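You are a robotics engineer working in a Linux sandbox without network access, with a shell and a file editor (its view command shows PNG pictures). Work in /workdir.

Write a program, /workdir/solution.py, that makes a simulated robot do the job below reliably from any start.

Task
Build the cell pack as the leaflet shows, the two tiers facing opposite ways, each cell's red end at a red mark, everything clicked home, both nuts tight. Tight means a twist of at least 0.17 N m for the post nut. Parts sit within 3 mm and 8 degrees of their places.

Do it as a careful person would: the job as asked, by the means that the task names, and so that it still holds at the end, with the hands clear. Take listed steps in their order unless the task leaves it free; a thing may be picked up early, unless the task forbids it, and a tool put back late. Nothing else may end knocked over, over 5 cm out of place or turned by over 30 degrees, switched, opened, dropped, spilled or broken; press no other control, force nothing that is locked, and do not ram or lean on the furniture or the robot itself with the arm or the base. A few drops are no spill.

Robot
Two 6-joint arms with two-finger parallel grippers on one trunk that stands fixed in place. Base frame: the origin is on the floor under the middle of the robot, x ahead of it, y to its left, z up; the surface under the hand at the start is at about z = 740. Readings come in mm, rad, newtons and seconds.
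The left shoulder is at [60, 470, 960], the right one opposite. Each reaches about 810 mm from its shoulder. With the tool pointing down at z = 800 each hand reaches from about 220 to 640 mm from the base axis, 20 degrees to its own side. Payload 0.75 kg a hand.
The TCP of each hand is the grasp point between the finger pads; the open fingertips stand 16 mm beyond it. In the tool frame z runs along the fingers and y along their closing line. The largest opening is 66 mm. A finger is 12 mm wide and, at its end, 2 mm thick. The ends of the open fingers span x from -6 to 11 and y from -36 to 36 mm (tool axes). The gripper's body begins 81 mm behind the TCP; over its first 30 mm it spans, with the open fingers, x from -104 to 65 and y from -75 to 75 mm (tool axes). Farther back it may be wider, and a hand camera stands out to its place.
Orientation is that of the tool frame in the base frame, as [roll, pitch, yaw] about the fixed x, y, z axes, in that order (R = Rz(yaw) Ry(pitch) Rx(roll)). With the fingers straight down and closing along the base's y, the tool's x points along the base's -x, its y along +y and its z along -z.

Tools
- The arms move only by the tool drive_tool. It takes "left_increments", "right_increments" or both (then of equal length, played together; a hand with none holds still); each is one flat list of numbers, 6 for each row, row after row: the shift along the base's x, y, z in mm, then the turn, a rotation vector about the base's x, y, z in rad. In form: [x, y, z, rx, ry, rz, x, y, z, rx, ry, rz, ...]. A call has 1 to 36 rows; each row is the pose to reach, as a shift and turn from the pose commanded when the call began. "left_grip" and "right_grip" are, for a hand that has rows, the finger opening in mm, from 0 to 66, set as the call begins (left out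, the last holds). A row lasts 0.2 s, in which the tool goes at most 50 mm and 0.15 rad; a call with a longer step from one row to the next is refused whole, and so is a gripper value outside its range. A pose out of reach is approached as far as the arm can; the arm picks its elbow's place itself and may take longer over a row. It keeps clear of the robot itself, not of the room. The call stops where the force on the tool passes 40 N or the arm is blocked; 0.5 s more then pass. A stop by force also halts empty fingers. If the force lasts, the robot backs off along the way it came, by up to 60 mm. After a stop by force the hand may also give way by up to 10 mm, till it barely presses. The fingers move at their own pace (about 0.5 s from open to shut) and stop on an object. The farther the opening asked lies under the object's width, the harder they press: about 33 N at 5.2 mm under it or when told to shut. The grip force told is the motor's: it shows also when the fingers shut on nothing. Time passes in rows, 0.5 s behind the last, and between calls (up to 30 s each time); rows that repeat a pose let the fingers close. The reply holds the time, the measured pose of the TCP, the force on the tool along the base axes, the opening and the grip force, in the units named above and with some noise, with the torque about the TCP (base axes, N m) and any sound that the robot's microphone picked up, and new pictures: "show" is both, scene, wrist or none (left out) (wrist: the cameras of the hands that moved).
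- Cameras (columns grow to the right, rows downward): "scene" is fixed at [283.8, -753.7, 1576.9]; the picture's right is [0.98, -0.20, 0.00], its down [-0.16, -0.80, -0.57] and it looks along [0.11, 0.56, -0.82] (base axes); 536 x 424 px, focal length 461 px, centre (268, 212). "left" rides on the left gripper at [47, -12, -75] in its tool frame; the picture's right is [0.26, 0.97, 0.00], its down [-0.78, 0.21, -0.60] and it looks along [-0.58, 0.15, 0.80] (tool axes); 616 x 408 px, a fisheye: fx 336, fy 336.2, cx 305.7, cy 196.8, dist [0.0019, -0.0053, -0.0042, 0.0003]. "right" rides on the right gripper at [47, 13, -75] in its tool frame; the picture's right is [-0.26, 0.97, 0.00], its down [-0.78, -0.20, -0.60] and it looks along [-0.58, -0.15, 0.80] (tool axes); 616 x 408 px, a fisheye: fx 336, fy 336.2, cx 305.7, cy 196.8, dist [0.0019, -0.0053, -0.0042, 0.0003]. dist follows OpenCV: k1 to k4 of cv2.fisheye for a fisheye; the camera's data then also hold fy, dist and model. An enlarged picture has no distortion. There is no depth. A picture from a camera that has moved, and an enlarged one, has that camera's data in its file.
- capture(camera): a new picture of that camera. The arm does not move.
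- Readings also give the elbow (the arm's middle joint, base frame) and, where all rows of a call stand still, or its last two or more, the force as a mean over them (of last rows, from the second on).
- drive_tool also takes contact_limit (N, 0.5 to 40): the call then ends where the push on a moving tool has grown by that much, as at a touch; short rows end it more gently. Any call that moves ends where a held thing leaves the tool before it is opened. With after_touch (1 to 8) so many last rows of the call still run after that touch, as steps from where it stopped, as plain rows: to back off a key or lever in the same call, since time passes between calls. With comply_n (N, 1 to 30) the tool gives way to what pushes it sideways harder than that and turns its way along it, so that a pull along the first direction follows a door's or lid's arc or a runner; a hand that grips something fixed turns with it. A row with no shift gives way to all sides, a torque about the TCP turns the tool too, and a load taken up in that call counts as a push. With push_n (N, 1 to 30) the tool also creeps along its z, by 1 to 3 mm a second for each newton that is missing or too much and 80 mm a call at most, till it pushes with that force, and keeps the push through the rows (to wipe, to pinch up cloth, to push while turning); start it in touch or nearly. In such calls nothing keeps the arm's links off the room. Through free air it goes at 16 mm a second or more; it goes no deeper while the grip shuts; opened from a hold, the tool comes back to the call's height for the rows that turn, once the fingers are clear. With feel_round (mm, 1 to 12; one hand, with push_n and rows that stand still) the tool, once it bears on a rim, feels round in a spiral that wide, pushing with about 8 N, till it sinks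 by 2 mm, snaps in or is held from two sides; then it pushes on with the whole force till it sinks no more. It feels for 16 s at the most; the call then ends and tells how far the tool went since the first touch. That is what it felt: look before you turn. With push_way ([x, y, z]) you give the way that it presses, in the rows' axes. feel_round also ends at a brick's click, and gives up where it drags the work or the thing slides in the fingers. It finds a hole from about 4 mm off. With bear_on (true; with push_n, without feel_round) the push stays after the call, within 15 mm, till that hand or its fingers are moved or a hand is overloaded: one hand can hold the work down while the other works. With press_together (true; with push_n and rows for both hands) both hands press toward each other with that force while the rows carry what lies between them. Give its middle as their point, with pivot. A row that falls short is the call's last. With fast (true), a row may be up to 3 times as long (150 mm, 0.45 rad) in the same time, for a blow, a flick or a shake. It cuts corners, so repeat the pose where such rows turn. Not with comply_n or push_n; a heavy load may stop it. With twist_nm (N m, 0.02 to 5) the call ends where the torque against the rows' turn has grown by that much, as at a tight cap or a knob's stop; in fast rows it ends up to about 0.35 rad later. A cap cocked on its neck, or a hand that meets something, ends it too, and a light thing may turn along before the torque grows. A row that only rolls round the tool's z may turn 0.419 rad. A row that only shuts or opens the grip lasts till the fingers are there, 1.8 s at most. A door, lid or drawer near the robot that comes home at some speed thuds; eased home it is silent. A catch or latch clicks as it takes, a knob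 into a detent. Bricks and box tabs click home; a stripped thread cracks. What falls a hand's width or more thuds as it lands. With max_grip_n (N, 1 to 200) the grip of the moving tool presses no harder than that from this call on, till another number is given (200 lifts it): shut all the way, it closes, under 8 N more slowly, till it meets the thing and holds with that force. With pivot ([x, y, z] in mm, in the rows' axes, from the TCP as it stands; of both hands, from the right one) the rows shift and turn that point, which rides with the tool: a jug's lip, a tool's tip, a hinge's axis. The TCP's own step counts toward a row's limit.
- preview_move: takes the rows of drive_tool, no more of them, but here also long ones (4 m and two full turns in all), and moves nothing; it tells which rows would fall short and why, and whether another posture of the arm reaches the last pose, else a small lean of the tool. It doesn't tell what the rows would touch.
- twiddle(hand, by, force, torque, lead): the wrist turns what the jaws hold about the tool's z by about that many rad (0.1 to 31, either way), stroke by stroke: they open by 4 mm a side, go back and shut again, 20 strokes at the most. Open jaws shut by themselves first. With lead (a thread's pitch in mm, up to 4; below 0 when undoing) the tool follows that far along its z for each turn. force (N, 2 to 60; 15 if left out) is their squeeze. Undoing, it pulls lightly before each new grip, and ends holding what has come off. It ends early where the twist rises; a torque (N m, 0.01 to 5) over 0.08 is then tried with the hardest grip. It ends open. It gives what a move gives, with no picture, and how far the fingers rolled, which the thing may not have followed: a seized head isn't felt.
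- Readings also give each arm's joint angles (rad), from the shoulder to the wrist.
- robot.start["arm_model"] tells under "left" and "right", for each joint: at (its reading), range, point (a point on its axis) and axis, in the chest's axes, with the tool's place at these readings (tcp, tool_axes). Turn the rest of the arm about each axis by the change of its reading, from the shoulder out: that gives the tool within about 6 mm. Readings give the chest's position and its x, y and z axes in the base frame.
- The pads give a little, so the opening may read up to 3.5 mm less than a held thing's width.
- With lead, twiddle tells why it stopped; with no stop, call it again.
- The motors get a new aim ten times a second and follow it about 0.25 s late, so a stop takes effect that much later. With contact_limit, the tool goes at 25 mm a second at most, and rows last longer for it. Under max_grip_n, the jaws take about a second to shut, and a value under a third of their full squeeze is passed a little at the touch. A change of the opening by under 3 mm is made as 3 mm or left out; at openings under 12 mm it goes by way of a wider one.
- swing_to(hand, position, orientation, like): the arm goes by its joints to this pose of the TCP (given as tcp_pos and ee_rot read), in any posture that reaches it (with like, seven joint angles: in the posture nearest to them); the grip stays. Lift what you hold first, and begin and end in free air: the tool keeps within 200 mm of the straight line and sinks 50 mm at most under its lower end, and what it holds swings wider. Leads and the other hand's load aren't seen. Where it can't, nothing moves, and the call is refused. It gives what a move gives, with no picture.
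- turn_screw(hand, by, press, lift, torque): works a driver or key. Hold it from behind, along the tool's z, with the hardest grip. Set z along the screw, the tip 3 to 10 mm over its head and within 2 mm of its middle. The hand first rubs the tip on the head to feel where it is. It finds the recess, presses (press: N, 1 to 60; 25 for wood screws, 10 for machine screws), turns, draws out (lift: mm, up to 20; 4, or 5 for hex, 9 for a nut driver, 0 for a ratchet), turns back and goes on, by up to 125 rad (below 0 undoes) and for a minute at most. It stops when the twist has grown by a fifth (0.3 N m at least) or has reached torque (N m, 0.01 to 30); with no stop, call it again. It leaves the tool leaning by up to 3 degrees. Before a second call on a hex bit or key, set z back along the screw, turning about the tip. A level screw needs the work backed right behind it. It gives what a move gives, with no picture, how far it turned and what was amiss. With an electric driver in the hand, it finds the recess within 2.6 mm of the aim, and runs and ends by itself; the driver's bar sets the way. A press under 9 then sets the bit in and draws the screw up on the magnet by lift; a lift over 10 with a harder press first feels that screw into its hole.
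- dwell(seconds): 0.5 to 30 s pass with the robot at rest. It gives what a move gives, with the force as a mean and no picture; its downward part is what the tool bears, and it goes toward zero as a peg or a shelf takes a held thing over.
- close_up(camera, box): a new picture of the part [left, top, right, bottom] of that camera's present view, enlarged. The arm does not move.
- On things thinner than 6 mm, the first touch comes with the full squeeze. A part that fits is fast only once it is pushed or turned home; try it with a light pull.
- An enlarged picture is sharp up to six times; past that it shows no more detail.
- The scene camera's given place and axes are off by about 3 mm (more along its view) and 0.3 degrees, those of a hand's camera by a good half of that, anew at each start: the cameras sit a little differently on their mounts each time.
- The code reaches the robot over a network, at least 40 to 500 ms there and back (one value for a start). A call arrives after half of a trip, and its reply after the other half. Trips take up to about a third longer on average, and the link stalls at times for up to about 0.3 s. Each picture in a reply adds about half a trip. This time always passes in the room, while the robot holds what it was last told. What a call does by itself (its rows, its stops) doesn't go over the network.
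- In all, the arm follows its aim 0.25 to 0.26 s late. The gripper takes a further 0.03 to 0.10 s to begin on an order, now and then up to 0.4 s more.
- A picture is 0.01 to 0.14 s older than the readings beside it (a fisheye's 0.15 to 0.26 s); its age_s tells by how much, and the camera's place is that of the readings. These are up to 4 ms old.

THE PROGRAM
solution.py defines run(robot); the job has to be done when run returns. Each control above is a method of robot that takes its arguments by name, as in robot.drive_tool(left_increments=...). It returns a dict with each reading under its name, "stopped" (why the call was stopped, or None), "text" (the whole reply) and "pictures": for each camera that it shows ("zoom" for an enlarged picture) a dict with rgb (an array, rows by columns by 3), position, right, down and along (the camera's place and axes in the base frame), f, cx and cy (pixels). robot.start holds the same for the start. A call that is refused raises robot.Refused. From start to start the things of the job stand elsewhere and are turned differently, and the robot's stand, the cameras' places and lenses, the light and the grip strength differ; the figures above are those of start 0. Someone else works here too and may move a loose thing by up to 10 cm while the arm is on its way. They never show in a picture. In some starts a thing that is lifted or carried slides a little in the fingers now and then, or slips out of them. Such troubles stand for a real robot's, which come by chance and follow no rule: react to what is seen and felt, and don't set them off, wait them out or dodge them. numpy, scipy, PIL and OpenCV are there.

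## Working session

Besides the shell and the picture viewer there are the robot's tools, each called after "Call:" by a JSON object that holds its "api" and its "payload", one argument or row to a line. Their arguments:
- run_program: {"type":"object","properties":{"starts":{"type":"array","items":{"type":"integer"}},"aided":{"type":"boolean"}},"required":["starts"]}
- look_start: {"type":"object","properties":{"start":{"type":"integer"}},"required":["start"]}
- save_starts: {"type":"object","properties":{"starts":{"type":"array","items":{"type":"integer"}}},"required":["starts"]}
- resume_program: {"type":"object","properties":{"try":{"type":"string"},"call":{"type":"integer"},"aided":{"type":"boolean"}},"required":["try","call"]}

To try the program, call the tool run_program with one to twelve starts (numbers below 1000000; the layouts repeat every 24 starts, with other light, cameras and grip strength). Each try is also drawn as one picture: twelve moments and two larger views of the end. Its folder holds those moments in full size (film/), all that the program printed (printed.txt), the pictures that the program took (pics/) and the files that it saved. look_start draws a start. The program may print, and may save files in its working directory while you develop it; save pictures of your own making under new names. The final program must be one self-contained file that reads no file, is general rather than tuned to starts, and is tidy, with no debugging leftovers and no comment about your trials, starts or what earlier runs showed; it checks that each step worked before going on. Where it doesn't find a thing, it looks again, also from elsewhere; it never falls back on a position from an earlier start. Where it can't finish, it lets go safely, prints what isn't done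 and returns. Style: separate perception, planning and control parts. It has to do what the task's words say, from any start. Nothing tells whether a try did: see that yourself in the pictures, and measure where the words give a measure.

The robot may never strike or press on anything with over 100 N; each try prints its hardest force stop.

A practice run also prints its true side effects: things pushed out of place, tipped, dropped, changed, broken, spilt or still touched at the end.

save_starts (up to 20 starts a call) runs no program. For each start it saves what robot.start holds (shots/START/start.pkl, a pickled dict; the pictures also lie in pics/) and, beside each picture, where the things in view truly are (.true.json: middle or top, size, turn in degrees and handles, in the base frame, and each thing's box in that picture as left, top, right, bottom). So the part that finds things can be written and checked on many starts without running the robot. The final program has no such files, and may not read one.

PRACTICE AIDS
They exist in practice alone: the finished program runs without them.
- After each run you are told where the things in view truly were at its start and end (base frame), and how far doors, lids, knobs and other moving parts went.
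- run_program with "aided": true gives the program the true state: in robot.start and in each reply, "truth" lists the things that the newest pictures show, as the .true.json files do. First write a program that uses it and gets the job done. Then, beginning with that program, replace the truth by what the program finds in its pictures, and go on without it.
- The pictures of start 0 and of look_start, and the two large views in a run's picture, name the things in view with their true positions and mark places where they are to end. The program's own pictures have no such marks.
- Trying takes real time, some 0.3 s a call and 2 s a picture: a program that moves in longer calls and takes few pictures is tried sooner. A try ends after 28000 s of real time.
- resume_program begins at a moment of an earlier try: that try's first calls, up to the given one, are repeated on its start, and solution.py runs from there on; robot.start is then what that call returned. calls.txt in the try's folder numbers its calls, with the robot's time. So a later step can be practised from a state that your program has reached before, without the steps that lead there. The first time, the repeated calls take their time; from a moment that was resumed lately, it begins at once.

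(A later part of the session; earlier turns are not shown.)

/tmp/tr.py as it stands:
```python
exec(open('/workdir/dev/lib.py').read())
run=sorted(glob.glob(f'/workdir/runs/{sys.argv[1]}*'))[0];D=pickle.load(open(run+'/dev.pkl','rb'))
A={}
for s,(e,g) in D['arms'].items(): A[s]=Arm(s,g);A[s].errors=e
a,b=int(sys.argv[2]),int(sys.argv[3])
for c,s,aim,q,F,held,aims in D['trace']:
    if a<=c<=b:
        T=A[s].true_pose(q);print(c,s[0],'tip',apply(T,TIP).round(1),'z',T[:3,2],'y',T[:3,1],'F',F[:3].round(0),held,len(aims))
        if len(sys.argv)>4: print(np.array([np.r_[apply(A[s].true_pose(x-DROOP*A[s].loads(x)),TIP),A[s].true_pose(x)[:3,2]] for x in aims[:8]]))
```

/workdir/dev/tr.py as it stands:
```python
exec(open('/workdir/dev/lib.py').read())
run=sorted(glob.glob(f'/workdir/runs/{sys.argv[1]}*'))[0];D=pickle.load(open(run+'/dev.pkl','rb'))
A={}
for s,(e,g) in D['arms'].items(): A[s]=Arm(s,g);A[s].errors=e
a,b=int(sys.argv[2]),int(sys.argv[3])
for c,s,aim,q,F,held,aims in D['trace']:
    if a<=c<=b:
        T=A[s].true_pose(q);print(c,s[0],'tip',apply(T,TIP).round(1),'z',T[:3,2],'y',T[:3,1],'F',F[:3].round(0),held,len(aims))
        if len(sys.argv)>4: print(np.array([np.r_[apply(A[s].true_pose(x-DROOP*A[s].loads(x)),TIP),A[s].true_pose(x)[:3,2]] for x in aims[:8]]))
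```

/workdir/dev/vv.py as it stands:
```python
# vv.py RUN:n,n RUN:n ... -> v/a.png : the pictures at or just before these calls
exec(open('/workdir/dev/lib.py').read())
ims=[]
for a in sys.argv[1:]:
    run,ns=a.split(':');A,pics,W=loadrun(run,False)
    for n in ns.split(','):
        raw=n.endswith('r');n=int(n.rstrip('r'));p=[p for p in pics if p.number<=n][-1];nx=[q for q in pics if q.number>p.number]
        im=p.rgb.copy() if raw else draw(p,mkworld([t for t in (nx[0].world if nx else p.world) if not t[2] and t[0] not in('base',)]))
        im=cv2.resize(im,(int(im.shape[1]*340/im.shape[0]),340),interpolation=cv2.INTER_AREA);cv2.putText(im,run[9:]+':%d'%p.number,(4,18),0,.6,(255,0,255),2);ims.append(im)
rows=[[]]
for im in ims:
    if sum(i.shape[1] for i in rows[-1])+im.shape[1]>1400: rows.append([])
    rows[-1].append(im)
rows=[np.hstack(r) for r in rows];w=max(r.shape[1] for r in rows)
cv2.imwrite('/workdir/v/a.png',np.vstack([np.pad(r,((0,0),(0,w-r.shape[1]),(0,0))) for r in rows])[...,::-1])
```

```bash
cd /workdir; sed -n 406,530p runs/051_start118/log.txt | cut -c1-200
```

```text
 1932 c1031 approach r yell(437 -304 755 y37 e68) cost 2.50 tilts 44 45 w 28.80 40.80 to yellow fuse
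 1938 c1035   measure yellow fuse 1.00 228 [-0.08 -0.12  0.08  0.26  0.12 -0.14]
 1938 c1035   seen [-0.12  0.45 -0.31  0.31  1.06 -0.39] ok
 1945 c1038   grasp miss [ 0.32  0.11  0.36 -0.08  0.15 -0.15] gap 27.80 32.80
 1956 c1044   held 1.00 112 [ 0.26 -0.24 -0.05  0.56  0.14 -0.15]
 1957 c1045   pack True [-0.38 -0.17  0.36 -0.1   0.04 -0.44] [479.4   -0.22 750.58]
 1961 c1048   held 1.00 112 [ 0.03  0.05 -0.11 -0.15 -0.05 -0.05]
 1963 c1049   pack True [-0.3   0.2   0.07  0.01  0.07  0.08] [479.1   -0.02 750.65]
 1970 c1053   align 1.57 -> 0.30 in 4, above 10.2
 1971 c1054   sink 5.65 [-0.45 -1.18 -4.85] F [-0.2, -0.2, 3.6]
 1971 c1054   align 0.11 -> 0.11 in 0, above 5.3
 1973 c1055   sink 12.30 [-0.24 -0.86 -7.64] F [-10.0, -21.1, 5.5]
 1976 c1057   press 3 [ 0.15 -0.18 -0.44] from [0.2  0.16 2.66] tilt45 [ 6. 15.  9.]
 1979 c1060   held 1.00 113 [-0.07 -0.01  0.05 -0.   -0.21  0.1 ]
 1979 c1060   enter yellow fuse [0. 0.] [5.81 5.78] aside 0.4 
 1987 c1064   text ['heard: snap']
 1989 c1065   press 21 [-0.51 -0.53  0.19] from [0.4  0.1  5.79] tilt45 [10. 12. 24.]
 1989 c1065   let go yellow fuse 27.80
 1991 c1066   released yell(480 18 833 y88 e61) in pack [-0.37 18.33 71.69  0.62  0.55 -0.11] gap 40.60
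 1994 c1068 == checkpoint yellow fuse
 1994 c1068 approach r gree(381 -101 753 y14 e45) cost 6.06 tilts 42 52 w 28.80 40.80 to green fuse
 2001 c1072   measure green fuse 0.99 228 [-0.07 -0.35  0.29  0.09 -0.19 -0.23]
 2001 c1072   seen [ 0.5  -0.32  0.18 -4.57 -0.74  0.25] ok
 2012 c1079   grasp miss [-2.13 -0.18  1.3  -0.08  0.3   0.53] gap 27.80 33.60
 2024 c1086   held 0.84 108 [-0.5  -0.43 -0.1   1.23  0.16  0.31]
 2026 c1087   pack True [ 0.38 -0.2  -0.3  -0.01 -0.18 -0.13] [479.48  -0.22 750.35]
 2030 c1090   held 0.76 93 [-1.51  0.02  2.64  0.3  -1.21  0.1 ]
 2033 c1091   pack True [-0.09  0.18  0.15  0.02  0.12  0.01] [479.39  -0.04 750.5 ]
 2044 c1099   align 0.75 -> 0.51 in 8, above 6.8
 2046 c1100   sink 13.81 [ -0.95  -1.69 -11.08] F [-2.5, -7.3, 5.3]
 2049 c1103   held 0.92 70 [ 0.28 -0.13  0.    0.37  0.02  0.08]
 2049 c1103   enter green fuse [0. 0.] [6.8  6.92] aside 1.2 
 2059 c1108   press 21 [-0.81  0.1   0.53] from [0.97 0.64 6.86] tilt54 [ 3.  2. 26.]
 2060 c1110   held 0.93 72 [ 1.66 -0.09  0.23  0.32  2.87 -0.09]
 2060 c1110   let go green fuse 27.80
 2062 c1111   released gree(479 -19 834 y88 e69) in pack [  0.55 -19.02  73.25   0.58  -2.3    0.53] gap 40.60
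 2070 c1116   pack True [-0.51 -0.06 -0.07 -0.07  0.16  0.1 ] [478.88  -0.1  750.43]
 2072 c1117   align 0.67 -> 0.67 in 0, above 5.9
 2074 c1118   sink 7.86 [ 0.8   0.78 -2.67] F [-15.2, -18.6, 3.8]
 2084 c1123 STOPPED drive_tool stopped in row 5 (right hand): the force on the tool passed its limit at 40 N (the readings are from after the
 2085 c1124   press 26 [0.01 0.92 8.13] from [0.86 1.32 5.19] tilt15 [11. 12.  4.]
 2099 c1131   pack True [ 0.61 -0.71 -0.12  0.13 -0.27 -0.13] [479.49  -0.81 750.3 ]
 2099 c1132   seated green fuse 0.99 172 [-0.1  -0.16  4.33  0.75  0.25 -0.26]
 2106 c1135   pack True [-0.25  0.32  0.06  0.02  0.22  0.37] [479.25  -0.49 750.37]
 2108 c1136   align 0.82 -> 0.82 in 0, above 5.6
 2110 c1137   sink 7.58 [ 0.02  0.32 -2.62] F [-15.5, -17.4, 3.0]
 2114 c1139 STOPPED drive_tool stopped in row 2 (right hand): the force on the tool passed its limit at 52 N (the readings are from after the
 2115 c1140   press 42 [-0.45  0.56  6.34] from [-0.01  0.63  4.96] tilt15 [9. 9. 4.]
 2124 c1146   unsteady 2
 2125 c1147   pack True [ 0.34 -0.11  0.3  -0.03 -0.26 -0.31] [479.59  -0.6  750.67]
 2125 c1148   seated green fuse 0.86 139 [ 0.04 -0.21  2.98  1.18 -0.19 -0.23]
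 2131 c1151   pack True [-0.25 -0.27 -0.29 -0.06  0.2   0.32] [479.34  -0.87 750.37]
 2134 c1152   align 1.12 -> 1.12 in 0, above 5.9
 2136 c1153   sink 7.85 [ 0.05 -0.   -3.66] F [-15.4, -16.4, 4.4]
 2139 c1155 STOPPED drive_tool stopped in row 3 (right hand): the force on the tool passed its limit at 47 N (the readings are from after the
 2141 c1156   press 50 [0.04 0.25 4.73] from [-0.37  0.73  4.19] tilt15 [-3. -4.  1.]
 2150 c1162   pack True [ 0.01 -0.03  0.04  0.06 -0.17 -0.29] [479.34  -0.9  750.41]
 2150 c1163   seated green fuse 0.94 158 [ 0.07 -0.35  2.66  3.2  -0.21 -0.45]
 2150 c1163 FAILED the green fuse is not home
 2160 c1169   pack True [-0.01  0.13 -0.12  0.07 -0.37  0.16] [479.33  -0.77 750.29]
 2166 c1172   pack True [-0.24 -0.24  0.05 -0.07  0.62  0.2 ] [479.09  -1.01 750.33]
 2168 c1173   align 0.61 -> 0.61 in 0, above 3.9
 2170 c1174   sink 5.94 [ 1.12  0.29 -2.17] F [13.1, 14.2, 10.3]
 2179 c1179 STOPPED drive_tool stopped in row 3 (right hand): the force on the tool passed its limit at 40 N (the readings are from after the
 2180 c1180   press 26 [0.71 1.29 7.68] from [1.01 0.64 3.77] tilt15 [10.  8.  3.]
 2189 c1186   pack True [ 0.09 -0.07  0.06  0.01 -0.3  -0.39] [479.18  -1.08 750.39]
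 2189 c1187   seated green fuse 0.95 162 [ 0.09 -0.32  2.44  3.04 -0.23 -0.45]
 2196 c1190   pack True [-0.24  0.32  0.1   0.05  0.34  0.3 ] [478.93  -0.75 750.49]
 2201 c1193   align 1.92 -> 0.89 in 2, above 5.2
 2202 c1194   sink 7.16 [ 0.37 -0.18 -3.26] F [-11.4, -13.0, 1.4]
 2205 c1196 STOPPED drive_tool stopped in row 2 (right hand): the force on the tool passed its limit at 44 N (the readings are from after the
 2207 c1197   press 42 [1.86 1.3  7.3 ] from [ 0.61 -0.28  3.9 ] tilt15 [ 9. 10.  4.]
 2216 c1203   pack True [ 0.12 -0.1  -0.12 -0.01 -0.3  -0.3 ] [479.05  -0.85 750.37]
 2216 c1204   seated green fuse 0.93 145 [ 0.1  -0.24  2.07  2.92 -0.21 -0.4 ]
 2222 c1207   pack True [ 0.08 -0.31 -0.07 -0.04  0.25  0.26] [479.13  -1.16 750.3 ]
 2225 c1208   align 0.59 -> 0.59 in 0, above 6.0
 2227 c1209   sink 8.05 [-0.26 -0.57 -5.02] F [-14.2, -16.7, 2.5]
 2230 c1211 STOPPED drive_tool stopped in row 3 (right hand): the force on the tool passed its limit at 45 N (the readings are from after the
 2232 c1212   press 50 [1.21 1.7  7.  ] from [-0.1   0.08  3.03] tilt15 [-6. -7. -1.]
 2240 c1218   pack True [-0.16  0.04  0.08  0.01 -0.27 -0.2 ] [478.96  -1.12 750.38]
 2240 c1219   seated green fuse 0.99 168 [ 0.07 -0.35  2.13  2.88 -0.4  -0.45]
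 2240 c1219 FAILED the green fuse is not home
 2251 c1226   unsteady 2
 2251 c1226   pack True [ 0.25  0.02 -0.04  0.07 -0.34  0.08] [479.21  -1.1  750.34]
 2257 c1229   pack True [-0.61 -0.11  0.14 -0.05  0.62  0.15] [478.61  -1.21 750.48]
 2260 c1230   align 1.02 -> 1.02 in 0, above 4.6
 2262 c1231   sink 6.64 [ 0.22  0.03 -3.63] F [-15.9, -17.7, 2.4]
 2271 c1236 STOPPED drive_tool stopped in row 5 (right hand): the force on the tool passed its limit at 40 N (the readings are from after the
 2273 c1237   press 26 [2.1  1.35 7.24] from [ 0.8  -0.34  3.01] tilt15 [-3. -4. -0.]
 2281 c1243   pack True [ 0.17 -0.18 -0.01 -0.04 -0.24 -0.33] [478.77  -1.39 750.47]
 2281 c1244   seated green fuse 0.96 152 [ 0.07 -0.31  1.97  2.85 -0.39 -0.41]
 2288 c1247   pack True [-0.06 -0.16 -0.22  0.02  0.25  0.36] [478.71  -1.55 750.25]
 2294 c1251   align 1.69 -> 0.46 in 3, above 9.0
 2296 c1252   sink 11.01 [-0.59 -0.69 -7.49] F [-15.7, -18.0, 0.6]
 2301 c1255   press 42 [-0.84 -0.17  2.64] from [0.08 0.8  3.52] tilt15 [-1. -2. 36.]
 2310 c1261   pack True [-0.14  0.03  0.07 -0.05 -0.27 -0.37] [478.57  -1.52 750.32]
 2310 c1262   seated green fuse 0.97 161 [ 0.02 -0.24  1.24  2.51 -0.39 -0.43]
 2316 c1265   pack True [-0.12  0.01  0.19  0.06  0.23  0.34] [478.45  -1.51 750.51]
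 2319 c1266   align 0.45 -> 0.45 in 0, above 5.6
 2321 c1267   sink 7.57 [-0.27 -0.61 -5.7 ] F [-15.9, -17.0, 1.2]
 2324 c1269 STOPPED drive_tool stopped in row 3 (right hand): the force on the tool passed its limit at 43 N (the readings are from after the
 2325 c1270   press 50 [0.9  0.08 3.41] from [ 0.47 -0.29  1.86] tilt15 [-3. -3.  0.]
 2334 c1276   pack True [ 0.05 -0.06 -0.13 -0.   -0.23 -0.38] [478.5   -1.57 750.38]
 2334 c1277   seated green fuse 0.97 163 [ 0.3   0.04  2.55  2.39 -1.23 -0.23]
 2334 c1277 FAILED the green fuse is not home
 2344 c1283   pack True [ 0.33  0.03  0.19  0.09 -0.32  0.15] [478.83  -1.54 750.57]
 2350 c1286   pack True [-0.51  0.05 -0.12 -0.06  0.5   0.21] [478.32  -1.49 750.45]
 2353 c1287   align 0.92 -> 0.92 in 0, above 4.4
 2355 c1288   sink 6.45 [-0.09 -0.06 -4.33] F [-7.0, -7.3, 2.1]
 2363 c1293 STOPPED drive_tool stopped in row 3 (right hand): the force on the tool passed its limit at 40 N (the readings are from after the
 2365 c1294   press 26 [1.19 1.04 5.1 ] from [ 0.35 -0.36  2.11] tilt15 [-1. -4.  2.]
 2373 c1300   pack True [-0.03 -0.29 -0.03 -0.06 -0.19 -0.33] [478.29  -1.78 750.42]
 2373 c1301   seated green fuse 1.00 169 [-0.02 -0.27  1.17  2.42 -0.53 -0.45]
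 2380 c1304   pack True [-0.05  0.06 -0.06  0.09  0.2   0.34] [478.24  -1.72 750.36]
 2384 c1306   align 1.84 -> 1.02 in 1, above 6.1
 2386 c1307   sink 8.09 [-0.56 -0.37 -5.78] F [-8.2, -8.4, 3.8]
 2387 c1308   text ['heard: snap']
 2389 c1309   press 11 [-0.26 -0.35  2.16] from [-0.03 -0.54  2.31] tilt15 [13. 15. 19.]
 2392 c1311 == checkpoint green fuse
 2392 c1311 approach r cove(354 -181 760 y-90 e0) cost 8.54 tilts 45 45 w 40.20 52.20 to [390.   20.1 790. ]
 2402 c1315   measure cover 1.00 137 [ 1.87 -0.71  0.94  0.65 -0.58 -0.99]
 2402 c1315   seen [ 1.87 -0.71  0.94  0.65 -0.58 -0.99] ok
 2408 c1318   grasp miss [-0.2  -0.03 -1.92  0.08  0.01  0.07] gap 39.00 12.70
 2420 c1324   held 0.69 91 [-0.87 -0.38  0.2  -0.11 -0.25 -1.03]
 2426 c1326   sink 9.80 [-0.15 -0.29 -3.45] F [-2.7, -2.4, 9.3]
```

```bash
cd /workdir; cat dev/pr.py; python3 dev/pr.py "green fuse" 047 050 051 2>&1 | cut -c1-200 | head -90
```

```text
import re,sys,glob
name=sys.argv[1];rows=[]
for a in sys.argv[2:]:
  for f in sorted(glob.glob(f'/workdir/runs/{a}*/log.txt')):
    L=open(f).read().split('\n')
    for i,l in enumerate(L):
        if f'enter {name}' in l and '!!' not in l:
            nx=[x for x in L[i+1:i+5] if ' press ' in x or 'heard' in x or 'let go' in x]
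            p=[x for x in nx if ' press ' in x]
            if p: rows.append((int(re.search(r'tilt(\d+)',p[0])[1]),f.split('/')[3][:3]+f.split('/')[3][9:],[x for x in L[:i] if 'approach' in x][-1].split()[3],any('heard' in x for x in nx),l.split('0.00')[-1],p[0].split('press')[1]))
for r in sorted(rows): print(*r)
17 05083 l False  [5.21 4.16] aside 3.6   21 [-1.59 -0.73  1.62] from [ 3.17 -1.68  4.69] tilt17 [ 6. -8.  1.]
42 05199 l True  1909 c1028   enter green fuse [0. 0.] [6.59 6.61] aside 0.9   16 [-0.69  0.26  1.63] from [0.8  0.39 6.6 ] tilt42 [  9. -12.  18.]
44 051117 l True  1772 c1054   enter green fuse [0. 0.] [5.64 5.66] aside 0.4   21 [-0.37  0.18 -0.13] from [ 0.36 -0.17  5.65] tilt44 [ 7. -8. 23.]
45 05084 r True  [6.73 6.71] aside 0.9   21 [-1.76  0.47  0.12] from [0.52 0.68 6.72] tilt45 [ 3.  0. 24.]
46 04764 l False  [5.15 5.18] aside 0.6   21 [-2.01  0.23  1.66] from [ 0.24 -0.49  5.17] tilt46 [ 11. -17.  26.]
46 04767 r True  [7.37 7.36] aside 0.4   21 [-0.25 -0.25 -0.26] from [0.28 0.29 7.37] tilt46 [11. 15. 24.]
46 05090 l True  [7.72 7.75] aside 0.7   16 [-0.08 -0.09  0.15] from [ 0.23 -0.65  7.73] tilt46 [  7. -11.  20.]
46 051103 r True  2076 c1158   enter green fuse [0. 0.] [7.18 7.11] aside 0.6   21 [-0.8  -0.02 -0.19] from [0.33 0.45 7.15] tilt46 [ 3. -2. 22.]
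46 051107 l False  1984 c1161   enter green fuse [0. 0.] [5.27 5.04] aside 0.2   21 [-2.76  0.09  0.34] from [-0.2  -0.11  5.15] tilt46 [ 17. -22.  25.]
46 051116 l True  1901 c1120   enter green fuse [0. 0.] [6.54 6.72] aside 0.5   16 [-1.33  0.24  0.39] from [ 0.39 -0.22  6.63] tilt46 [ 0.  5. 20.]
47 04748 l True  [5.8  5.88] aside 0.5   16 [-0.72 -0.06 -0.41] from [ 0.11 -0.45  5.84] tilt47 [ 3. -4. 20.]
47 051109 r False  1825 c1117   enter green fuse [0. 0.] [4.95 4.9 ] aside 1.4   21 [-1.81  0.44  1.37] from [0.62 1.25 4.93] tilt47 [ 9. 10. 24.]
48 05089 r True  [5.8  5.72] aside 0.2   16 [-1.08 -0.18 -0.24] from [0.05 0.21 5.76] tilt48 [ 0. -4. 21.]
49 04761 l False  [4.06 4.19] aside 0.3   21 [-1.46 -0.11  0.58] from [ 0.14 -0.3   4.12] tilt49 [  8. -10.  25.]
49 05077 l False  [4.81 4.83] aside 0.8   21 [-1.89 -0.05  0.57] from [-0.06 -0.77  4.82] tilt49 [  7. -13.  26.]
49 05196 r False  2256 c1173   enter green fuse [0. 0.] [5.31 5.38] aside 3.4   11 [ -8.39  -2.79 -15.02] from [3.37 0.23 5.35] tilt49 [-3. -1.  9.]
51 05072 r True  [6.41 6.42] aside 0.4   21 [-1.27  0.19 -1.13] from [0.17 0.39 6.41] tilt51 [ 6.  8. 25.]
51 05078 r False  [6.45 6.81] aside 0.8   21 [-1.54  0.24  1.6 ] from [-0.21  0.77  6.63] tilt51 [ 5. 10. 26.]
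52 04755 r True  [5.63 5.72] aside 0.7   21 [-0.89 -0.1  -0.94] from [-0.28  0.61  5.68] tilt52 [ 6.  7. 24.]
53 05073 l True  [5.3  5.21] aside 0.8   16 [-1.09  0.02  0.13] from [ 0.26 -0.73  5.25] tilt53 [ 2.  1. 18.]
53 05081 r True  [6.28 6.27] aside 1.3   21 [ 0.65  0.36 -1.8 ] from [0.89 0.86 6.28] tilt53 [12. 14. 23.]
54 051118 r False  2049 c1103   enter green fuse [0. 0.] [6.8  6.92] aside 1.2   21 [-0.81  0.1   0.53] from [0.97 0.64 6.86] tilt54 [ 3.  2. 26.]
55 04751 l True  [6.72 6.84] aside 0.5   11 [0.04 0.08 0.25] from [0.19 0.35 6.78] tilt55 [ 4. -5. 15.]
60 04756 r True  [5.07 5.17] aside 1.5   21 [-0.54 -0.23 -1.21] from [1.37 0.37 5.12] tilt60 [ 4.  3. 24.]
60 05074 r True  [7.7  7.67] aside 1.1   16 [ 0.45  0.04 -0.2 ] from [0.98 0.48 7.68] tilt60 [ 6.  7. 20.]
61 04753 r True  [8.14 8.15] aside 0.7   16 [-1.99  0.81 -0.52] from [0.16 0.65 8.14] tilt61 [ 1.  2. 24.]
61 04762 l True  [4.99 4.88] aside 0.1   16 [-0.09 -0.08  0.74] from [-0.09  0.02  4.94] tilt61 [ 7. -9. 18.]
66 051111 r True  2310 c1107   enter green fuse [0. 0.] [6.55 6.59] aside 0.4   16 [-0.3   0.01  0.59] from [-0.16  0.33  6.57] tilt66 [ 4.  6. 23.]
67 04758 l True  [7.06 7.11] aside 1.0   16 [ 0.33 -0.38 -0.3 ] from [ 0.8  -0.51  7.08] tilt67 [ 4. -6. 22.]
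67 04763 r True  [7.17 7.25] aside 0.6   16 [-0.71  0.16  1.3 ] from [-0.54  0.01  7.21] tilt67 [ 5.  8. 21.]
68 04752 l True  [5.11 5.18] aside 0.2   16 [-0.16 -0.28 -0.33] from [0.2  0.09 5.15] tilt68 [ 0. -0. 22.]
68 051100 l True  1632 c1030   enter green fuse [0. 0.] [6.66 6.55] aside 0.2   16 [-0.28 -0.39  0.09] from [-0.02 -0.24  6.6 ] tilt68 [ 3. -7. 22.]
69 05087 r True  [7.21 7.28] aside 0.7   11 [-0.8   0.4   0.86] from [-0.71  0.1   7.24] tilt69 [-0. -4. 17.]
70 051119 r True  1810 c1070   enter green fuse [0. 0.] [7.87 7.8 ] aside 0.9   16 [0.29 0.7  0.45] from [-0.    0.91  7.84] tilt70 [ 2.  5. 22.]
```

```bash
cd /workdir; python3 dev/tr.py 051_start118 1100 1156; python3 dev/tr.py 051_start118 1250 1256;  python3 dev/tr.py 051_start118 1305 1310; sed -n 1,200p runs/051_start118/calls.txt | head -3; grep -n "^1123\b\|^ *1123" runs/051_start118/calls.txt | cut -c1-600
```

```text
1100 r tip [474.2 -18.6 842.8] z [ 0.79 -0.06 -0.61] y [-0.06 -1.    0.03] F [-2. -7.  5.] green fuse 7
1101 r tip [474.  -18.5 842. ] z [ 0.81 -0.06 -0.58] y [-0.06 -1.    0.02] F [-1.  2. 10.] green fuse 5
1102 r tip [474.1 -18.5 842.1] z [ 0.81 -0.06 -0.58] y [-0.06 -1.    0.02] F [-1.  2. 10.] green fuse 1
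1104 r tip [473.8 -19.2 838.7] z [ 0.81 -0.06 -0.59] y [-0.06 -1.    0.02] F [ -4. -11.  13.] green fuse 5
1105 r tip [473.8 -19.1 837.9] z [ 0.8  -0.06 -0.59] y [-0.06 -1.    0.02] F [-1. -4. 18.] green fuse 5
1106 r tip [473.5 -19.1 837. ] z [ 0.8  -0.06 -0.59] y [-0.06 -1.    0.02] F [ 1.  2. 22.] green fuse 5
1107 r tip [472.8 -18.9 835.6] z [ 0.8  -0.06 -0.6 ] y [-0.06 -1.    0.02] F [ 3.  2. 26.] green fuse 5
1108 r tip [472.9 -19.1 835.8] z [ 0.8  -0.06 -0.6 ] y [-0.06 -1.    0.02] F [-0. -2. -2.] green fuse 3
1109 r tip [473.  -19.2 835.9] z [ 0.8  -0.06 -0.6 ] y [-0.06 -1.    0.02] F [ 3.  4. -1.] green fuse 1
1111 r tip [473.  -19.2 835.9] z [ 0.8  -0.06 -0.6 ] y [-0.06 -1.    0.02] F [ 0. -1.  1.] None 1
1112 r tip [472.8 -19.1 858.8] z [ 0.8  -0.06 -0.6 ] y [-0.06 -1.    0.02] F [-1. -3. -6.] None 4
1114 r tip [483.6 -17.3 864.1] z [ 0.24  0.08 -0.97] y [ 0.3  -0.95  0.  ] F [-17. -20.  -4.] None 9
1116 r tip [484.2 -17.7 864.8] z [ 0.24  0.08 -0.97] y [ 0.3  -0.95  0.  ] F [11. 11.  2.] None 1
1117 r tip [483.  -17.  852.4] z [ 0.25  0.08 -0.97] y [ 0.3  -0.95  0.  ] F [3. 3. 5.] None 5
1118 r tip [483.8 -16.3 849.7] z [ 0.24  0.07 -0.97] y [ 0.3  -0.95  0.  ] F [-15. -19.   4.] None 5
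1119 r tip [483.8 -16.6 849.5] z [ 0.25  0.08 -0.96] y [ 0.3  -0.95 -0.  ] F [13. 16. 16.] None 5
1120 r tip [483.  -16.9 849.2] z [ 0.25  0.08 -0.96] y [ 0.3  -0.95 -0.  ] F [11. 13. 20.] None 5
1121 r tip [481.8 -17.4 849. ] z [ 0.25  0.08 -0.97] y [ 0.3  -0.95 -0.  ] F [ 4.  5. 22.] None 5
1122 r tip [481.7 -17.5 848.8] z [ 0.24  0.08 -0.97] y [ 0.3  -0.95 -0.  ] F [15. 19. 31.] None 5
1123 r tip [482.4 -17.9 849.2] z [ 0.25  0.08 -0.97] y [ 0.3  -0.95 -0.  ] F [11. 12.  4.] None 5
1124 r tip [483.  -16.7 852.7] z [ 0.25  0.09 -0.96] y [ 0.3  -0.95 -0.01] F [ 8. 12. -3.] None 3
1125 r tip [484.7 -13.1 900. ] z [ 0.27  0.11 -0.96] y [ 0.3  -0.95 -0.03] F [-4. -2. -8.] None 5
1128 r tip [429.1 -30.7 879. ] z [ 0.43  0.26 -0.86] y [-0.06  0.97  0.25] F [11. 14. -2.] None 30
1130 r tip [428.9 -30.3 879.1] z [ 0.44  0.26 -0.86] y [-0.06  0.96  0.26] F [2. 5. 0.] None 1
1131 r tip [428.8 -30.4 879.2] z [ 0.44  0.26 -0.86] y [-0.06  0.96  0.26] F [ 2.  5. -0.] None 1
1133 r tip [481.7 -13.5 865.6] z [ 0.2   0.16 -0.97] y [-0.61  0.79  0.  ] F [-18. -20.  -3.] None 8
1135 r tip [482.2 -13.  866.1] z [ 0.2   0.16 -0.97] y [-0.61  0.79  0.  ] F [ 1. -0. -2.] None 1
1136 r tip [482.7 -12.4 852. ] z [ 0.2   0.16 -0.97] y [-0.61  0.79  0.  ] F [4. 5. 5.] None 5
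1137 r tip [482.7 -12.1 849.4] z [ 0.2   0.16 -0.97] y [-0.61  0.79  0.  ] F [-16. -17.   3.] None 5
1138 r tip [482.4 -11.5 849.1] z [ 0.2   0.17 -0.96] y [-0.61  0.79  0.01] F [14. 16. 20.] None 5
1139 r tip [481.8 -12.6 848.8] z [ 0.2   0.16 -0.97] y [-0.62  0.79  0.  ] F [9. 9. 4.] None 1
1140 r tip [482.2 -12.1 850.8] z [ 0.2   0.16 -0.97] y [-0.62  0.79  0.  ] F [ 6.  6. -4.] None 3
1141 r tip [485.5  -7.8 902.8] z [ 0.23  0.19 -0.96] y [-0.62  0.79  0.01] F [-5. -5. -7.] None 5
1143 r tip [427.5 -31.5 879. ] z [ 0.43  0.25 -0.87] y [-0.06  0.97  0.25] F [10. 16. -1.] None 8
1145 r tip [426.8 -31.9 879. ] z [ 0.43  0.25 -0.87] y [-0.06  0.97  0.25] F [-4. -6. -3.] None 1
1146 r tip [427.  -31.7 879.4] z [ 0.43  0.25 -0.87] y [-0.06  0.97  0.25] F [-3. -5. -4.] None 1
1147 r tip [427.2 -31.4 879.9] z [ 0.43  0.25 -0.87] y [-0.06  0.97  0.25] F [-2. -5. -3.] None 1
1149 r tip [482.3 -21.5 864.9] z [ 0.21  0.16 -0.97] y [-0.61  0.79 -0.  ] F [-16. -17.  -2.] None 8
1151 r tip [482.7 -21.5 866.4] z [ 0.21  0.16 -0.97] y [-0.61  0.79 -0.  ] F [5. 7. 1.] None 1
1152 r tip [482.  -20.2 852.3] z [ 0.2   0.16 -0.97] y [-0.61  0.79  0.  ] F [4. 5. 6.] None 5
1153 r tip [482.  -20.2 848.6] z [ 0.2   0.16 -0.97] y [-0.61  0.79  0.01] F [-15. -16.   4.] None 5
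1154 r tip [482.7 -20.5 848.3] z [ 0.21  0.16 -0.96] y [-0.61  0.79  0.  ] F [-2. -1. 16.] None 5
1155 r tip [481.6 -21.1 847.8] z [ 0.2   0.16 -0.97] y [-0.61  0.79  0.  ] F [-3. -4.  1.] None 1
1156 r tip [482.4 -20.7 849.2] z [ 0.21  0.16 -0.97] y [-0.61  0.79  0.  ] F [ 8.  7. -3.] None 3
1250 r tip [482.1 -14.3 851.6] z [ 0.2   0.16 -0.97] y [-0.61  0.79  0.  ] F [-3. -5. -5.] None 2
1251 r tip [482.9 -12.3 855.4] z [ 0.21  0.17 -0.96] y [-0.61  0.79  0.01] F [ 8.  8. -1.] None 2
1252 r tip [482.3 -12.9 847.8] z [ 0.2   0.16 -0.97] y [-0.61  0.79  0.  ] F [-16. -18.   1.] None 6
1253 r tip [482.5 -12.5 847.6] z [ 0.2   0.16 -0.97] y [-0.61  0.79  0.  ] F [ 2.  3. 16.] None 5
1254 r tip [481.2 -13.5 846.6] z [ 0.2   0.16 -0.97] y [-0.62  0.79  0.  ] F [-1. -2. 36.] None 1
1255 r tip [481.4 -13.9 846.9] z [ 0.2   0.16 -0.97] y [-0.62  0.79  0.  ] F [ 2.  2. -1.] None 3
1256 r tip [482.1 -14.1 882.2] z [ 0.2   0.16 -0.97] y [-0.62  0.79  0.  ] F [-5. -5. -7.] None 5
1305 r tip [480.9 -14.3 852.4] z [ 0.2   0.16 -0.97] y [-0.61  0.79  0.  ] F [4. 5. 6.] None 5
1306 r tip [482.1 -14.2 852.5] z [ 0.21  0.16 -0.96] y [-0.61  0.79  0.  ] F [ 4.  5. -4.] None 2
1307 r tip [481.6 -14.6 846.7] z [ 0.2   0.16 -0.97] y [-0.61  0.79  0.  ] F [-8. -8.  4.] None 5
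1308 r tip [481.5 -14.2 846.4] z [ 0.2   0.16 -0.97] y [-0.61  0.79  0.  ] F [13. 15. 19.] None 5
1309 r tip [481.4 -14.4 846.6] z [ 0.2   0.16 -0.97] y [-0.61  0.79  0.  ] F [4. 4. 1.] None 3
1310 r tip [480.4 -13.5 878.3] z [ 0.2   0.17 -0.97] y [-0.61  0.79  0.01] F [-1.  0. -7.] None 5
1 3.9 s drive_tool
2 4.9 s swing_to
3 7.2 s drive_tool
1123:1123 2083.6 s drive_tool
```

```bash
cd /workdir; python3 dev/vv.py 051_start118:1110r,1116r,1131r,1132,1148r,1163r
```

```text
(no output)
```

View /workdir/v/a.png

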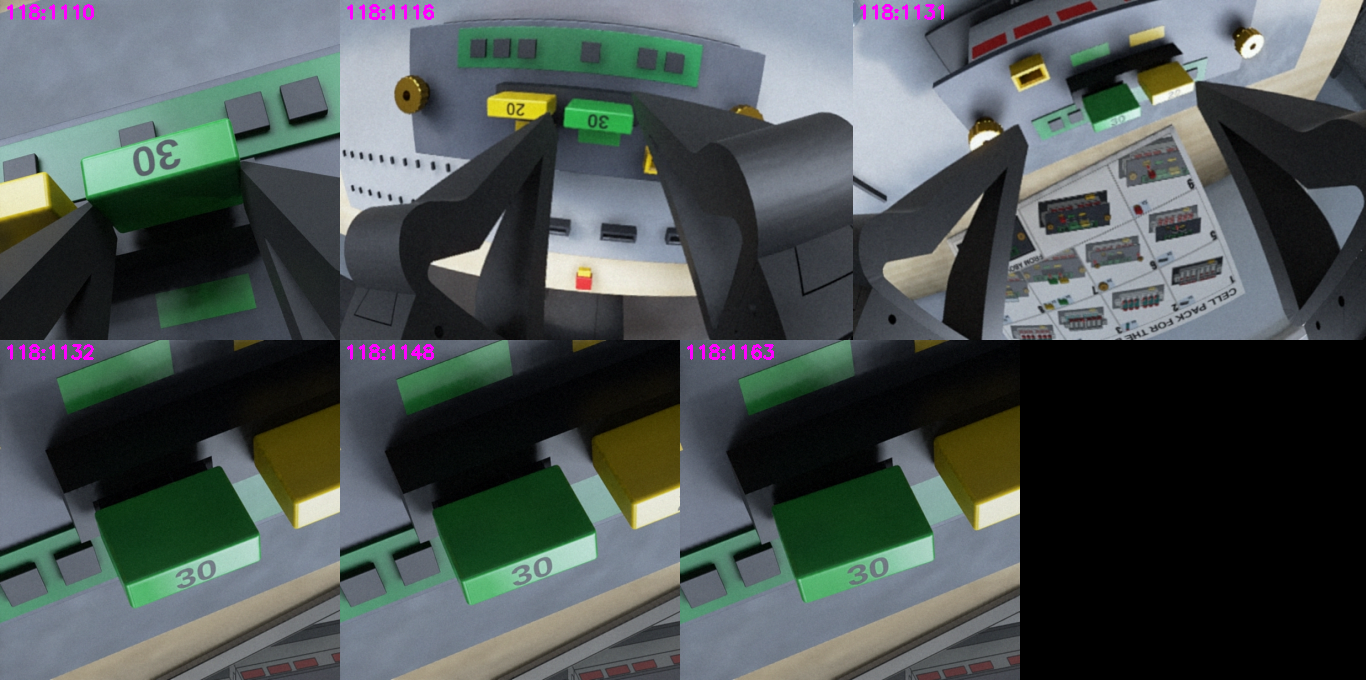

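```bash
cd /workdir; python3 dev/pr.py "yellow fuse" 047 050 051 2>&1 | sed 's/ [0-9]* c[0-9]* *enter yellow fuse .0. 0..//' | cut -c1-150 | head -50; cat dev/fuses.py
```

```text
44 05073 l True  [5.91 5.97] aside 0.4   16 [-0.29  0.01  0.46] from [ 0.17 -0.4   5.94] tilt44 [ 6. -7. 17.]
45 04751 r True  [4.99 4.95] aside 0.4   16 [-0.26 -0.32  0.06] from [0.34 0.28 4.97] tilt45 [ 0. -8. 16.]
45 04752 l True  [5.77 5.77] aside 0.3   16 [-0.48  0.22  0.05] from [-0.07 -0.26  5.77] tilt45 [ 3. -5. 21.]
45 04756 l False  [6.5  6.45] aside 0.7   21 [-1.62 -0.07  1.41] from [ 0.29 -0.6   6.48] tilt45 [ 4. -5. 25.]
45 04758 r True  [5.12 5.04] aside 0.4   21 [-1.17 -0.33  0.23] from [0.37 0.18 5.08] tilt45 [ 5.  6. 24.]
45 05078 l True  [7.8  7.82] aside 0.7   21 [-0.48 -0.22  0.23] from [ 0.57 -0.45  7.81] tilt45 [ 4.  1. 24.]
45 051103 l True  [5.35 5.44] aside 0.7   16 [-0.46 -0.02  0.63] from [ 0.39 -0.6   5.39] tilt45 [ 3. -2. 17.]
45 051111 r False  [7.84 7.88] aside 0.2   21 [-1.55 -0.55  1.71] from [0.05 0.19 7.86] tilt45 [ 5.  7. 25.]
45 051117 l True  [6.45 6.45] aside 0.2   16 [-0.32  0.18  0.43] from [ 0.15 -0.13  6.45] tilt45 [ 2.  0. 18.]
45 051118 r True  [5.81 5.78] aside 0.4   21 [-0.51 -0.53  0.19] from [0.4  0.1  5.79] tilt45 [10. 12. 24.]
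46 04755 l True  [5.96 5.99] aside 0.5   16 [-1.25  0.24  0.28] from [-0.33 -0.3   5.98] tilt46 [ 3.  2. 18.]
46 05074 r True  [5.94 6.  ] aside 0.8   16 [0.2  0.05 0.61] from [0.41 0.65 5.97] tilt46 [ 2. -2. 19.]
46 051109 r True  [5.54 5.4 ] aside 0.7   21 [-1.8  -0.26  0.19] from [0.45 0.53 5.47] tilt46 [ 9. 13. 23.]
46 05199 r True  [5.49 5.42] aside 0.6   21 [0.24 0.11 0.38] from [0.5  0.25 5.46] tilt46 [12. 17. 20.]
47 05089 r True  [6.55 6.67] aside 0.3   16 [-0.76 -0.09 -0.09] from [-0.13  0.23  6.61] tilt47 [ 4.  6. 19.]
48 05196 r True  [5.13 5.03] aside 0.7   16 [0.22 0.06 0.37] from [0.65 0.24 5.08] tilt48 [11. 14. 19.]
49 05077 l True  [5.67 5.58] aside 0.7   16 [-0.39 -0.42  0.19] from [ 0.08 -0.72  5.62] tilt49 [  7. -11.  18.]
49 051100 l True  [5.38 5.26] aside 0.7   16 [-0.18 -0.21  0.18] from [-0.12 -0.65  5.32] tilt49 [  9. -15.  21.]
50 05072 r True  [5.79 5.73] aside 0.7   21 [ 0.08 -0.3   0.42] from [0.56 0.35 5.76] tilt50 [ 4. -1. 23.]
52 04748 r True  [7.7 7.7] aside 1.1   16 [ 0.54 -0.1   0.07] from [0.97 0.55 7.7 ] tilt52 [ 2. -0. 20.]
52 04761 r True  [5.38 5.33] aside 0.6   16 [-0.14 -0.4  -0.12] from [0.35 0.44 5.36] tilt52 [14. 21. 18.]
52 04764 r True  [6.9  6.87] aside 0.5   16 [-0.09 -0.14  0.21] from [-0.06  0.45  6.89] tilt52 [ 7.  6. 19.]
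52 04767 l True  [6.43 6.36] aside 0.7   16 [-0.09  0.05  0.22] from [-0.01 -0.66  6.4 ] tilt52 [  9. -13.  20.]
52 05081 l True  [6.99 7.  ] aside 0.5   16 [-0.24  0.09  0.74] from [-0.1  -0.48  6.99] tilt52 [ 7. -7. 18.]
52 05085 r True  [7.26 7.26] aside 0.7   21 [-0.24 -0.48  0.09] from [0.69 0.11 7.26] tilt52 [13. 17. 20.]
53 05084 r True  [6.15 6.13] aside 0.3   16 [-0.08 -0.09  0.68] from [0.25 0.05 6.14] tilt53 [ 1. -2. 20.]
53 05087 r True  [6.18 6.11] aside 0.5   16 [-0.36  0.1   0.76] from [0.05 0.47 6.15] tilt53 [ 3.  4. 20.]
54 04762 l True  [4.98 4.98] aside 0.7   16 [ 0.36 -0.42  0.59] from [ 0.25 -0.65  4.98] tilt54 [ 6. -6. 21.]
54 04763 r True  [6.5  6.52] aside 1.1   16 [-0.69  0.12 -0.17] from [-0.53  0.93  6.51] tilt54 [ 3.  0. 19.]
55 051116 r True  [5.7  5.68] aside 0.3   16 [ 0.09 -0.04 -0.15] from [-0.25 -0.14  5.69] tilt55 [-2. -4. 23.]
60 04753 r True  [7.55 7.58] aside 0.7   11 [ 0.16 -0.16 -0.14] from [0.5  0.39 7.57] tilt60 [ 1. -3. 16.]
60 05090 r True  [6.5  6.51] aside 0.3   16 [0.05 0.01 0.04] from [0.26 0.2  6.51] tilt60 [ 1. -1. 23.]
66 051107 r True  [6.56 6.42] aside 0.6   16 [-0.08  0.34  0.06] from [-0.32  0.49  6.49] tilt66 [ 7.  9. 20.]
68 051119 r True  [5.42 5.34] aside 0.6   11 [0.03 0.19 0.14] from [0.26 0.56 5.38] tilt68 [ 3. -0. 14.]
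70 05083 r True  [5.73 5.83] aside 1.3   16 [-0.17  0.71 -0.12] from [0.36 1.19 5.78] tilt70 [-1. -9. 21.]
import glob,re,sys
rows=[]
for run in sorted(sum([glob.glob(f'/workdir/runs/{p}*_start*') for p in sys.argv[1:]],[])):
    L=open(run+'/log.txt').read().split('\n')
    for i,l in enumerate(L):
        m=re.search(r'enter (yellow|green|plug)',l)
        if m:
            j=i+1
            while j<len(L) and 'checkpoint' not in L[j] and 'FAILED' not in L[j] and 'enter' not in L[j]: j+=1
            P=[re.search(r'press (\d+) \[(.*?)\].*tilt(\d+)',s) for s in L[i:j] if ' press' in s]
            ap=next(s for s in L[i::-1] if 'approach' in s) if any('approach' in s for s in L[:i]) else ''
            t=re.search(r'tilts (\d+) (\d+) w ([\d.]+)',ap)
            rows.append((int(t.group(2)) if t else -1,run.split('/')[-1][:3]+run.split('start')[-1].rjust(3),m.group(1)[:2],t.group(3)[:2] if t else '','h%.0f'%float(re.search(r'\[\s*([-\d.]+)',l).group(1)),' '.join('%s(%s)'%(p.group(1),' '.join('%.0f'%float(x) for x in p.group(2).split())) for p in P),'FAIL' if j<len(L) and 'FAILED' in L[j] else 'again' if j<len(L) and 'enter' in L[j] else ''))
for r in sorted(rows): print(*r)
```

```bash
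cd /workdir; cat dev/lib.py | head -40; sed -n 1,200p src/d_arm.py | sed -n 1,120p
```

```text
import sys,glob;sys.path.insert(0,'/workdir/dev')
from show import *
for f in sorted(glob.glob('/workdir/src/*.py')): exec(compile(open(f).read(),f,'exec'))
np.set_printoptions(precision=2,suppress=True,linewidth=160)
_s=open('/workdir/dev/fitmodel.py').read();exec(_s[_s.index('def overlay'):])
def repic(d,arm=None,gap=66):
    p=Picture.__new__(Picture);p.__dict__.update(d);p._channels=None;p.screens=[(finger_shape(gap),inv(arm.mount()))] if arm else []
    return p
def load_x1(run):
    LOG,SAVE,E,P=pickle.load(open(f'/workdir/runs/{run}/x1.pkl','rb'));A={};pics=[]
    for s in E: A[s]=Arm(s,E[s][1]);A[s].errors=E[s][0]
    for s,q,g,d in SAVE:
        if s in A: p=repic(d,A[s],g);p.camera=A[s].true_pose(p.q)@A[s].mount();pics.append(p)
    return A,pics,P
def topview(pics,frame,xs,ys,z,step):
    X,Y=np.meshgrid(np.arange(xs[1],xs[0],-step),np.arange(ys[1],ys[0],-step),indexing='ij');W=apply(frame,np.stack([X,Y,0*X+z],-1))
    out=np.zeros(X.shape+(3,),np.uint8);best=np.zeros(X.shape)
    for p in pics:
        px=p.pixels(W);d=p.camera[:3,3]-W;r=np.linalg.norm(d,axis=-1);sc=(d[...,2]/r)**4/r*p.clear(px)*p.focal[0]
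        m=sc>best;out[m]=p.sample(px,p.rgb)[m];best[m]=sc[m]
    for x in range(int(np.ceil(xs[0]/50))*50,int(xs[1]),50): cv2.putText(out,str(x),(0,int((xs[1]-x)/step)+4),0,.4,(255,0,255));out[int((xs[1]-x)/step),::6]=(255,0,255)
    for y in range(int(np.ceil(ys[0]/50))*50,int(ys[1]),50): cv2.putText(out,str(y),(int((ys[1]-y)/step),10),0,.4,(255,0,255));out[::6,min(int((ys[1]-y)/step),out.shape[1]-1)]=(255,0,255)
    return out
KINDS={k.name:k for k in (MAT,BASE,HOLDER,DECK,CELL,NUT,YELLOW_FUSE,GREEN_FUSE,PLUG,COVER)}
SEATS={s.name:s for s in LEAFLET}
def mkworld(ts):
    w=World();w.unseen=[]
    for n,p,m in ts: w.add(KINDS[n],p).seat=SEATS.get(m)
    return w
def loadrun(run,final=True):
    run=sorted(glob.glob(f'/workdir/runs/{run}*'))[0];D=pickle.load(open(run+'/dev.pkl','rb'));A={};pics=[]
    for s,(e,g) in D['arms'].items(): A[s]=Arm(s,g);A[s].errors=e
    F=[f for f in sorted(glob.glob(run+'/pics/*.png'),key=lambda f:int(f.split('/')[-1].split('_')[0])) if '/000_' not in f]
    for k,d in enumerate(D['pics']):
        p=HandPicture.__new__(HandPicture);p.__dict__.update(d);p._channels=None
        if final: p.arm=A[d['side']]
        else: p.arm=Arm(d['side'],d['given']);p.arm.errors=d['errors']
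        p.rgb=cv2.imdecode(d['png'],1) if 'png' in d else cv2.imread(F[k])[...,::-1].copy()
        p.recalibrate();pics.append(p)
    return A,pics,mkworld(D['world'])


# =====================================================================================
# The robot: its hands' shape, its arms' kinematics and how their readings err
# =====================================================================================

TIP = np.array([3.6, 0.0, 16.2])
WIDEST = 66.0
DOWN = np.diag([-1.0, 1.0, -1.0])
UPPER_ARM, FOREARM, HAND_LENGTH = np.array([59.55, 0.0, 300.0]), 300.0, 199.7
JOINT_LOW = np.array([-3.054, -1.815, 0.45, -3.054, 0.2, -3.054])
JOINT_HIGH = np.array([3.054, 1.221, 3.106, 3.054, 2.199, 3.054])
WRIST_REACH = 599.3

# An arm's errors and their usual sizes: joint offsets, sag under gravity, link lengths,
# the shift and tilt of its stand, the shift and turn of its camera.
OFFSETS, SAG, STRETCH, STAND, MOUNT = slice(0, 6), slice(6, 10), slice(10, 12), slice(12, 17), slice(17, 23)
ERROR_SIZES = np.r_[[2 * DEG] * 6, [0.6 * DEG] * 4, 2, 2, 3, 3, 3, [0.5 * DEG] * 2, [1.2] * 3, [0.2 * DEG] * 3]


def finger_points(side, gap, depths):
    """The corners of a finger's sections at some distances behind its tip, in the tool's frame."""
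    return np.array([(x, side * (gap / 2 + y), TIP[2] - d) for d in depths
                     for x in (8.7 + 0.19 * d, -1.4 - 0.354 * d) for y in (0.1 * d - 0.2, min(1.3 + 0.46 * d, 27))])


def fingertip_shape(gap):
    solids = [Solid(finger_points(side, gap, (0, 42)), BLACK) for side in (-1, 1)]
    for solid in solids:
        solid.edges = solid.edges[solid.edges[:, :2, 2].max(1) > 0]
    return solids


def finger_shape(gap):
    """What the fingers hide from the hand's camera."""
    return [Solid(points, FINGER, traced=False) for side in (-1, 1)
            for points in (finger_points(side, gap, (0, 56, 85)),
                           corners((0, 32), side * (gap / 2 + np.array([5, 28])), (-46, -80)))]


@lru_cache(maxsize=None)
def hand_cloud(narrow, wide):
    """Points on the fingertips at two openings, on the fingers' shanks, and on the hand's body."""
    tips = skin([Solid(finger_points(side, gap, (0, 18)), FINGER) for side in (-1, 1) for gap in {narrow, wide}], 2.0)
    shanks = skin(finger_shape(wide), 6.0)
    body = [box((-40, 40), (-75, 75), (-81, -130), FINGER), box((25, 66), (-30, 30), (-68, -110), FINGER),
            box((-104, -30), (-35, 35), (-85, -140), FINGER), box((-45, 45), (-45, 45), (-130, -230), FINGER)]
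    return tips, shanks[shanks[:, 2] < TIP[2] - 18], skin(body, 20.0)


def turns(axis, angles):
    """Rotation matrices about one of the axes (0, 1 or 2), for an array of angles."""
    out = np.zeros(np.shape(angles) + (3, 3))
    a, b = (axis + 1) % 3, (axis + 2) % 3
    out[..., axis, axis] = 1
    out[..., a, a] = out[..., b, b] = np.cos(angles)
    out[..., b, a] = np.sin(angles)
    out[..., a, b] = -out[..., b, a]
    return out


def poses(places, rotations):
    out = np.zeros(np.broadcast_shapes(np.shape(places)[:-1], np.shape(rotations)[:-2]) + (4, 4))
    out[..., :3, :3], out[..., :3, 3], out[..., 3, 3] = rotations, places, 1
    return out


class Arm:
    """One arm's kinematics. Joint angles are as read; all methods take arrays of them or of poses."""

    def __init__(self, side, given_mount):
        self.side, self.sign, self.given_mount = side, 1 if side == 'left' else -1, given_mount
        self.shoulder = np.array([60.0, 470.0 * self.sign, 960.0])
        self.errors = np.zeros(len(ERROR_SIZES))

    def chain(self, q, stretch=np.zeros(2)):
        """The tool's pose, and a point on each joint's axis and that axis."""
        swivel = turns(2, q[..., 0])
        upper, fore = swivel @ turns(1, q[..., 1]), swivel @ turns(1, q[..., 1] + q[..., 2])
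        twisted = fore @ turns(2, q[..., 3])
        tool = twisted @ turns(1, q[..., 4]) @ turns(2, q[..., 5])
        elbow = self.shoulder + upper @ UPPER_ARM + upper[..., 2] * stretch[..., :1]
        wrist = elbow + fore[..., 2] * (FOREARM + stretch[..., 1:])
        shoulder = np.broadcast_to(self.shoulder, elbow.shape)
        return (poses(wrist + tool[..., 2] * HAND_LENGTH, tool),
                np.stack([shoulder, shoulder, elbow, wrist, wrist, wrist], -2),
                np.stack([swivel[..., 2], swivel[..., 1], swivel[..., 1], fore[..., 2], twisted[..., 1], tool[..., 2]], -2))

    def read_pose(self, q):
        return self.chain(q)[0]

    def loads(self, q):
        """How hard gravity turns each joint, in units of the hand's weight at a forearm's length."""
        tool, points, axes = self.chain(q)
        masses = ((tool[..., :3, 3] - 100 * tool[..., :3, 2], 1.0, 5), (points[..., 3, :], 0.8, 2), (points[..., 2, :], 1.0, 1))
        levers = np.cross(-EZ, axes)
        return sum(weight * (levers * (at[..., None, :] - points)).sum(-1) * (np.arange(6) <= last)
                   for at, weight, last in masses) / FOREARM

    def true_pose(self, q, errors=None):
        errors = self.errors if errors is None else errors
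        bent = q + errors[..., OFFSETS]
        bent[..., 1:5] += errors[..., SAG] * self.loads(q)[..., 1:5]
        stand = errors[..., STAND]
        lean = turns(0, stand[..., 3]) @ turns(1, stand[..., 4])
        return poses(stand[..., :3] + self.shoulder - lean @ self.shoulder, lean) @ self.chain(bent, errors[..., STRETCH])[0]

    def mount(self, errors=None):
        """The camera's true pose in the tool's frame."""
        off = (self.errors if errors is None else errors)[..., MOUNT]
        return self.given_mount @ poses(off[..., :3], turns(0, off[..., 3]) @ turns(1, off[..., 4]) @ turns(2, off[..., 5]))

    def read_joints(self, tools):
        """The joint angles at which the tool reads as given; a pose beyond reach gives a straight arm."""
        wrist = tools[..., :3, 3] - HAND_LENGTH * tools[..., :3, 2] - self.shoulder
        upper, crook = np.linalg.norm(UPPER_ARM), np.arctan2(UPPER_ARM[0], UPPER_ARM[2])
        bend = np.arccos(np.clip(((wrist ** 2).sum(-1) - upper ** 2 - FOREARM ** 2) / (2 * upper * FOREARM), -1, 1))
        swivel = np.arctan2(wrist[..., 1], wrist[..., 0])
        lift = np.arctan2(np.hypot(wrist[..., 0], wrist[..., 1]), wrist[..., 2]) - crook \
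            - np.arctan2(FOREARM * np.sin(bend), upper + FOREARM * np.cos(bend))
```

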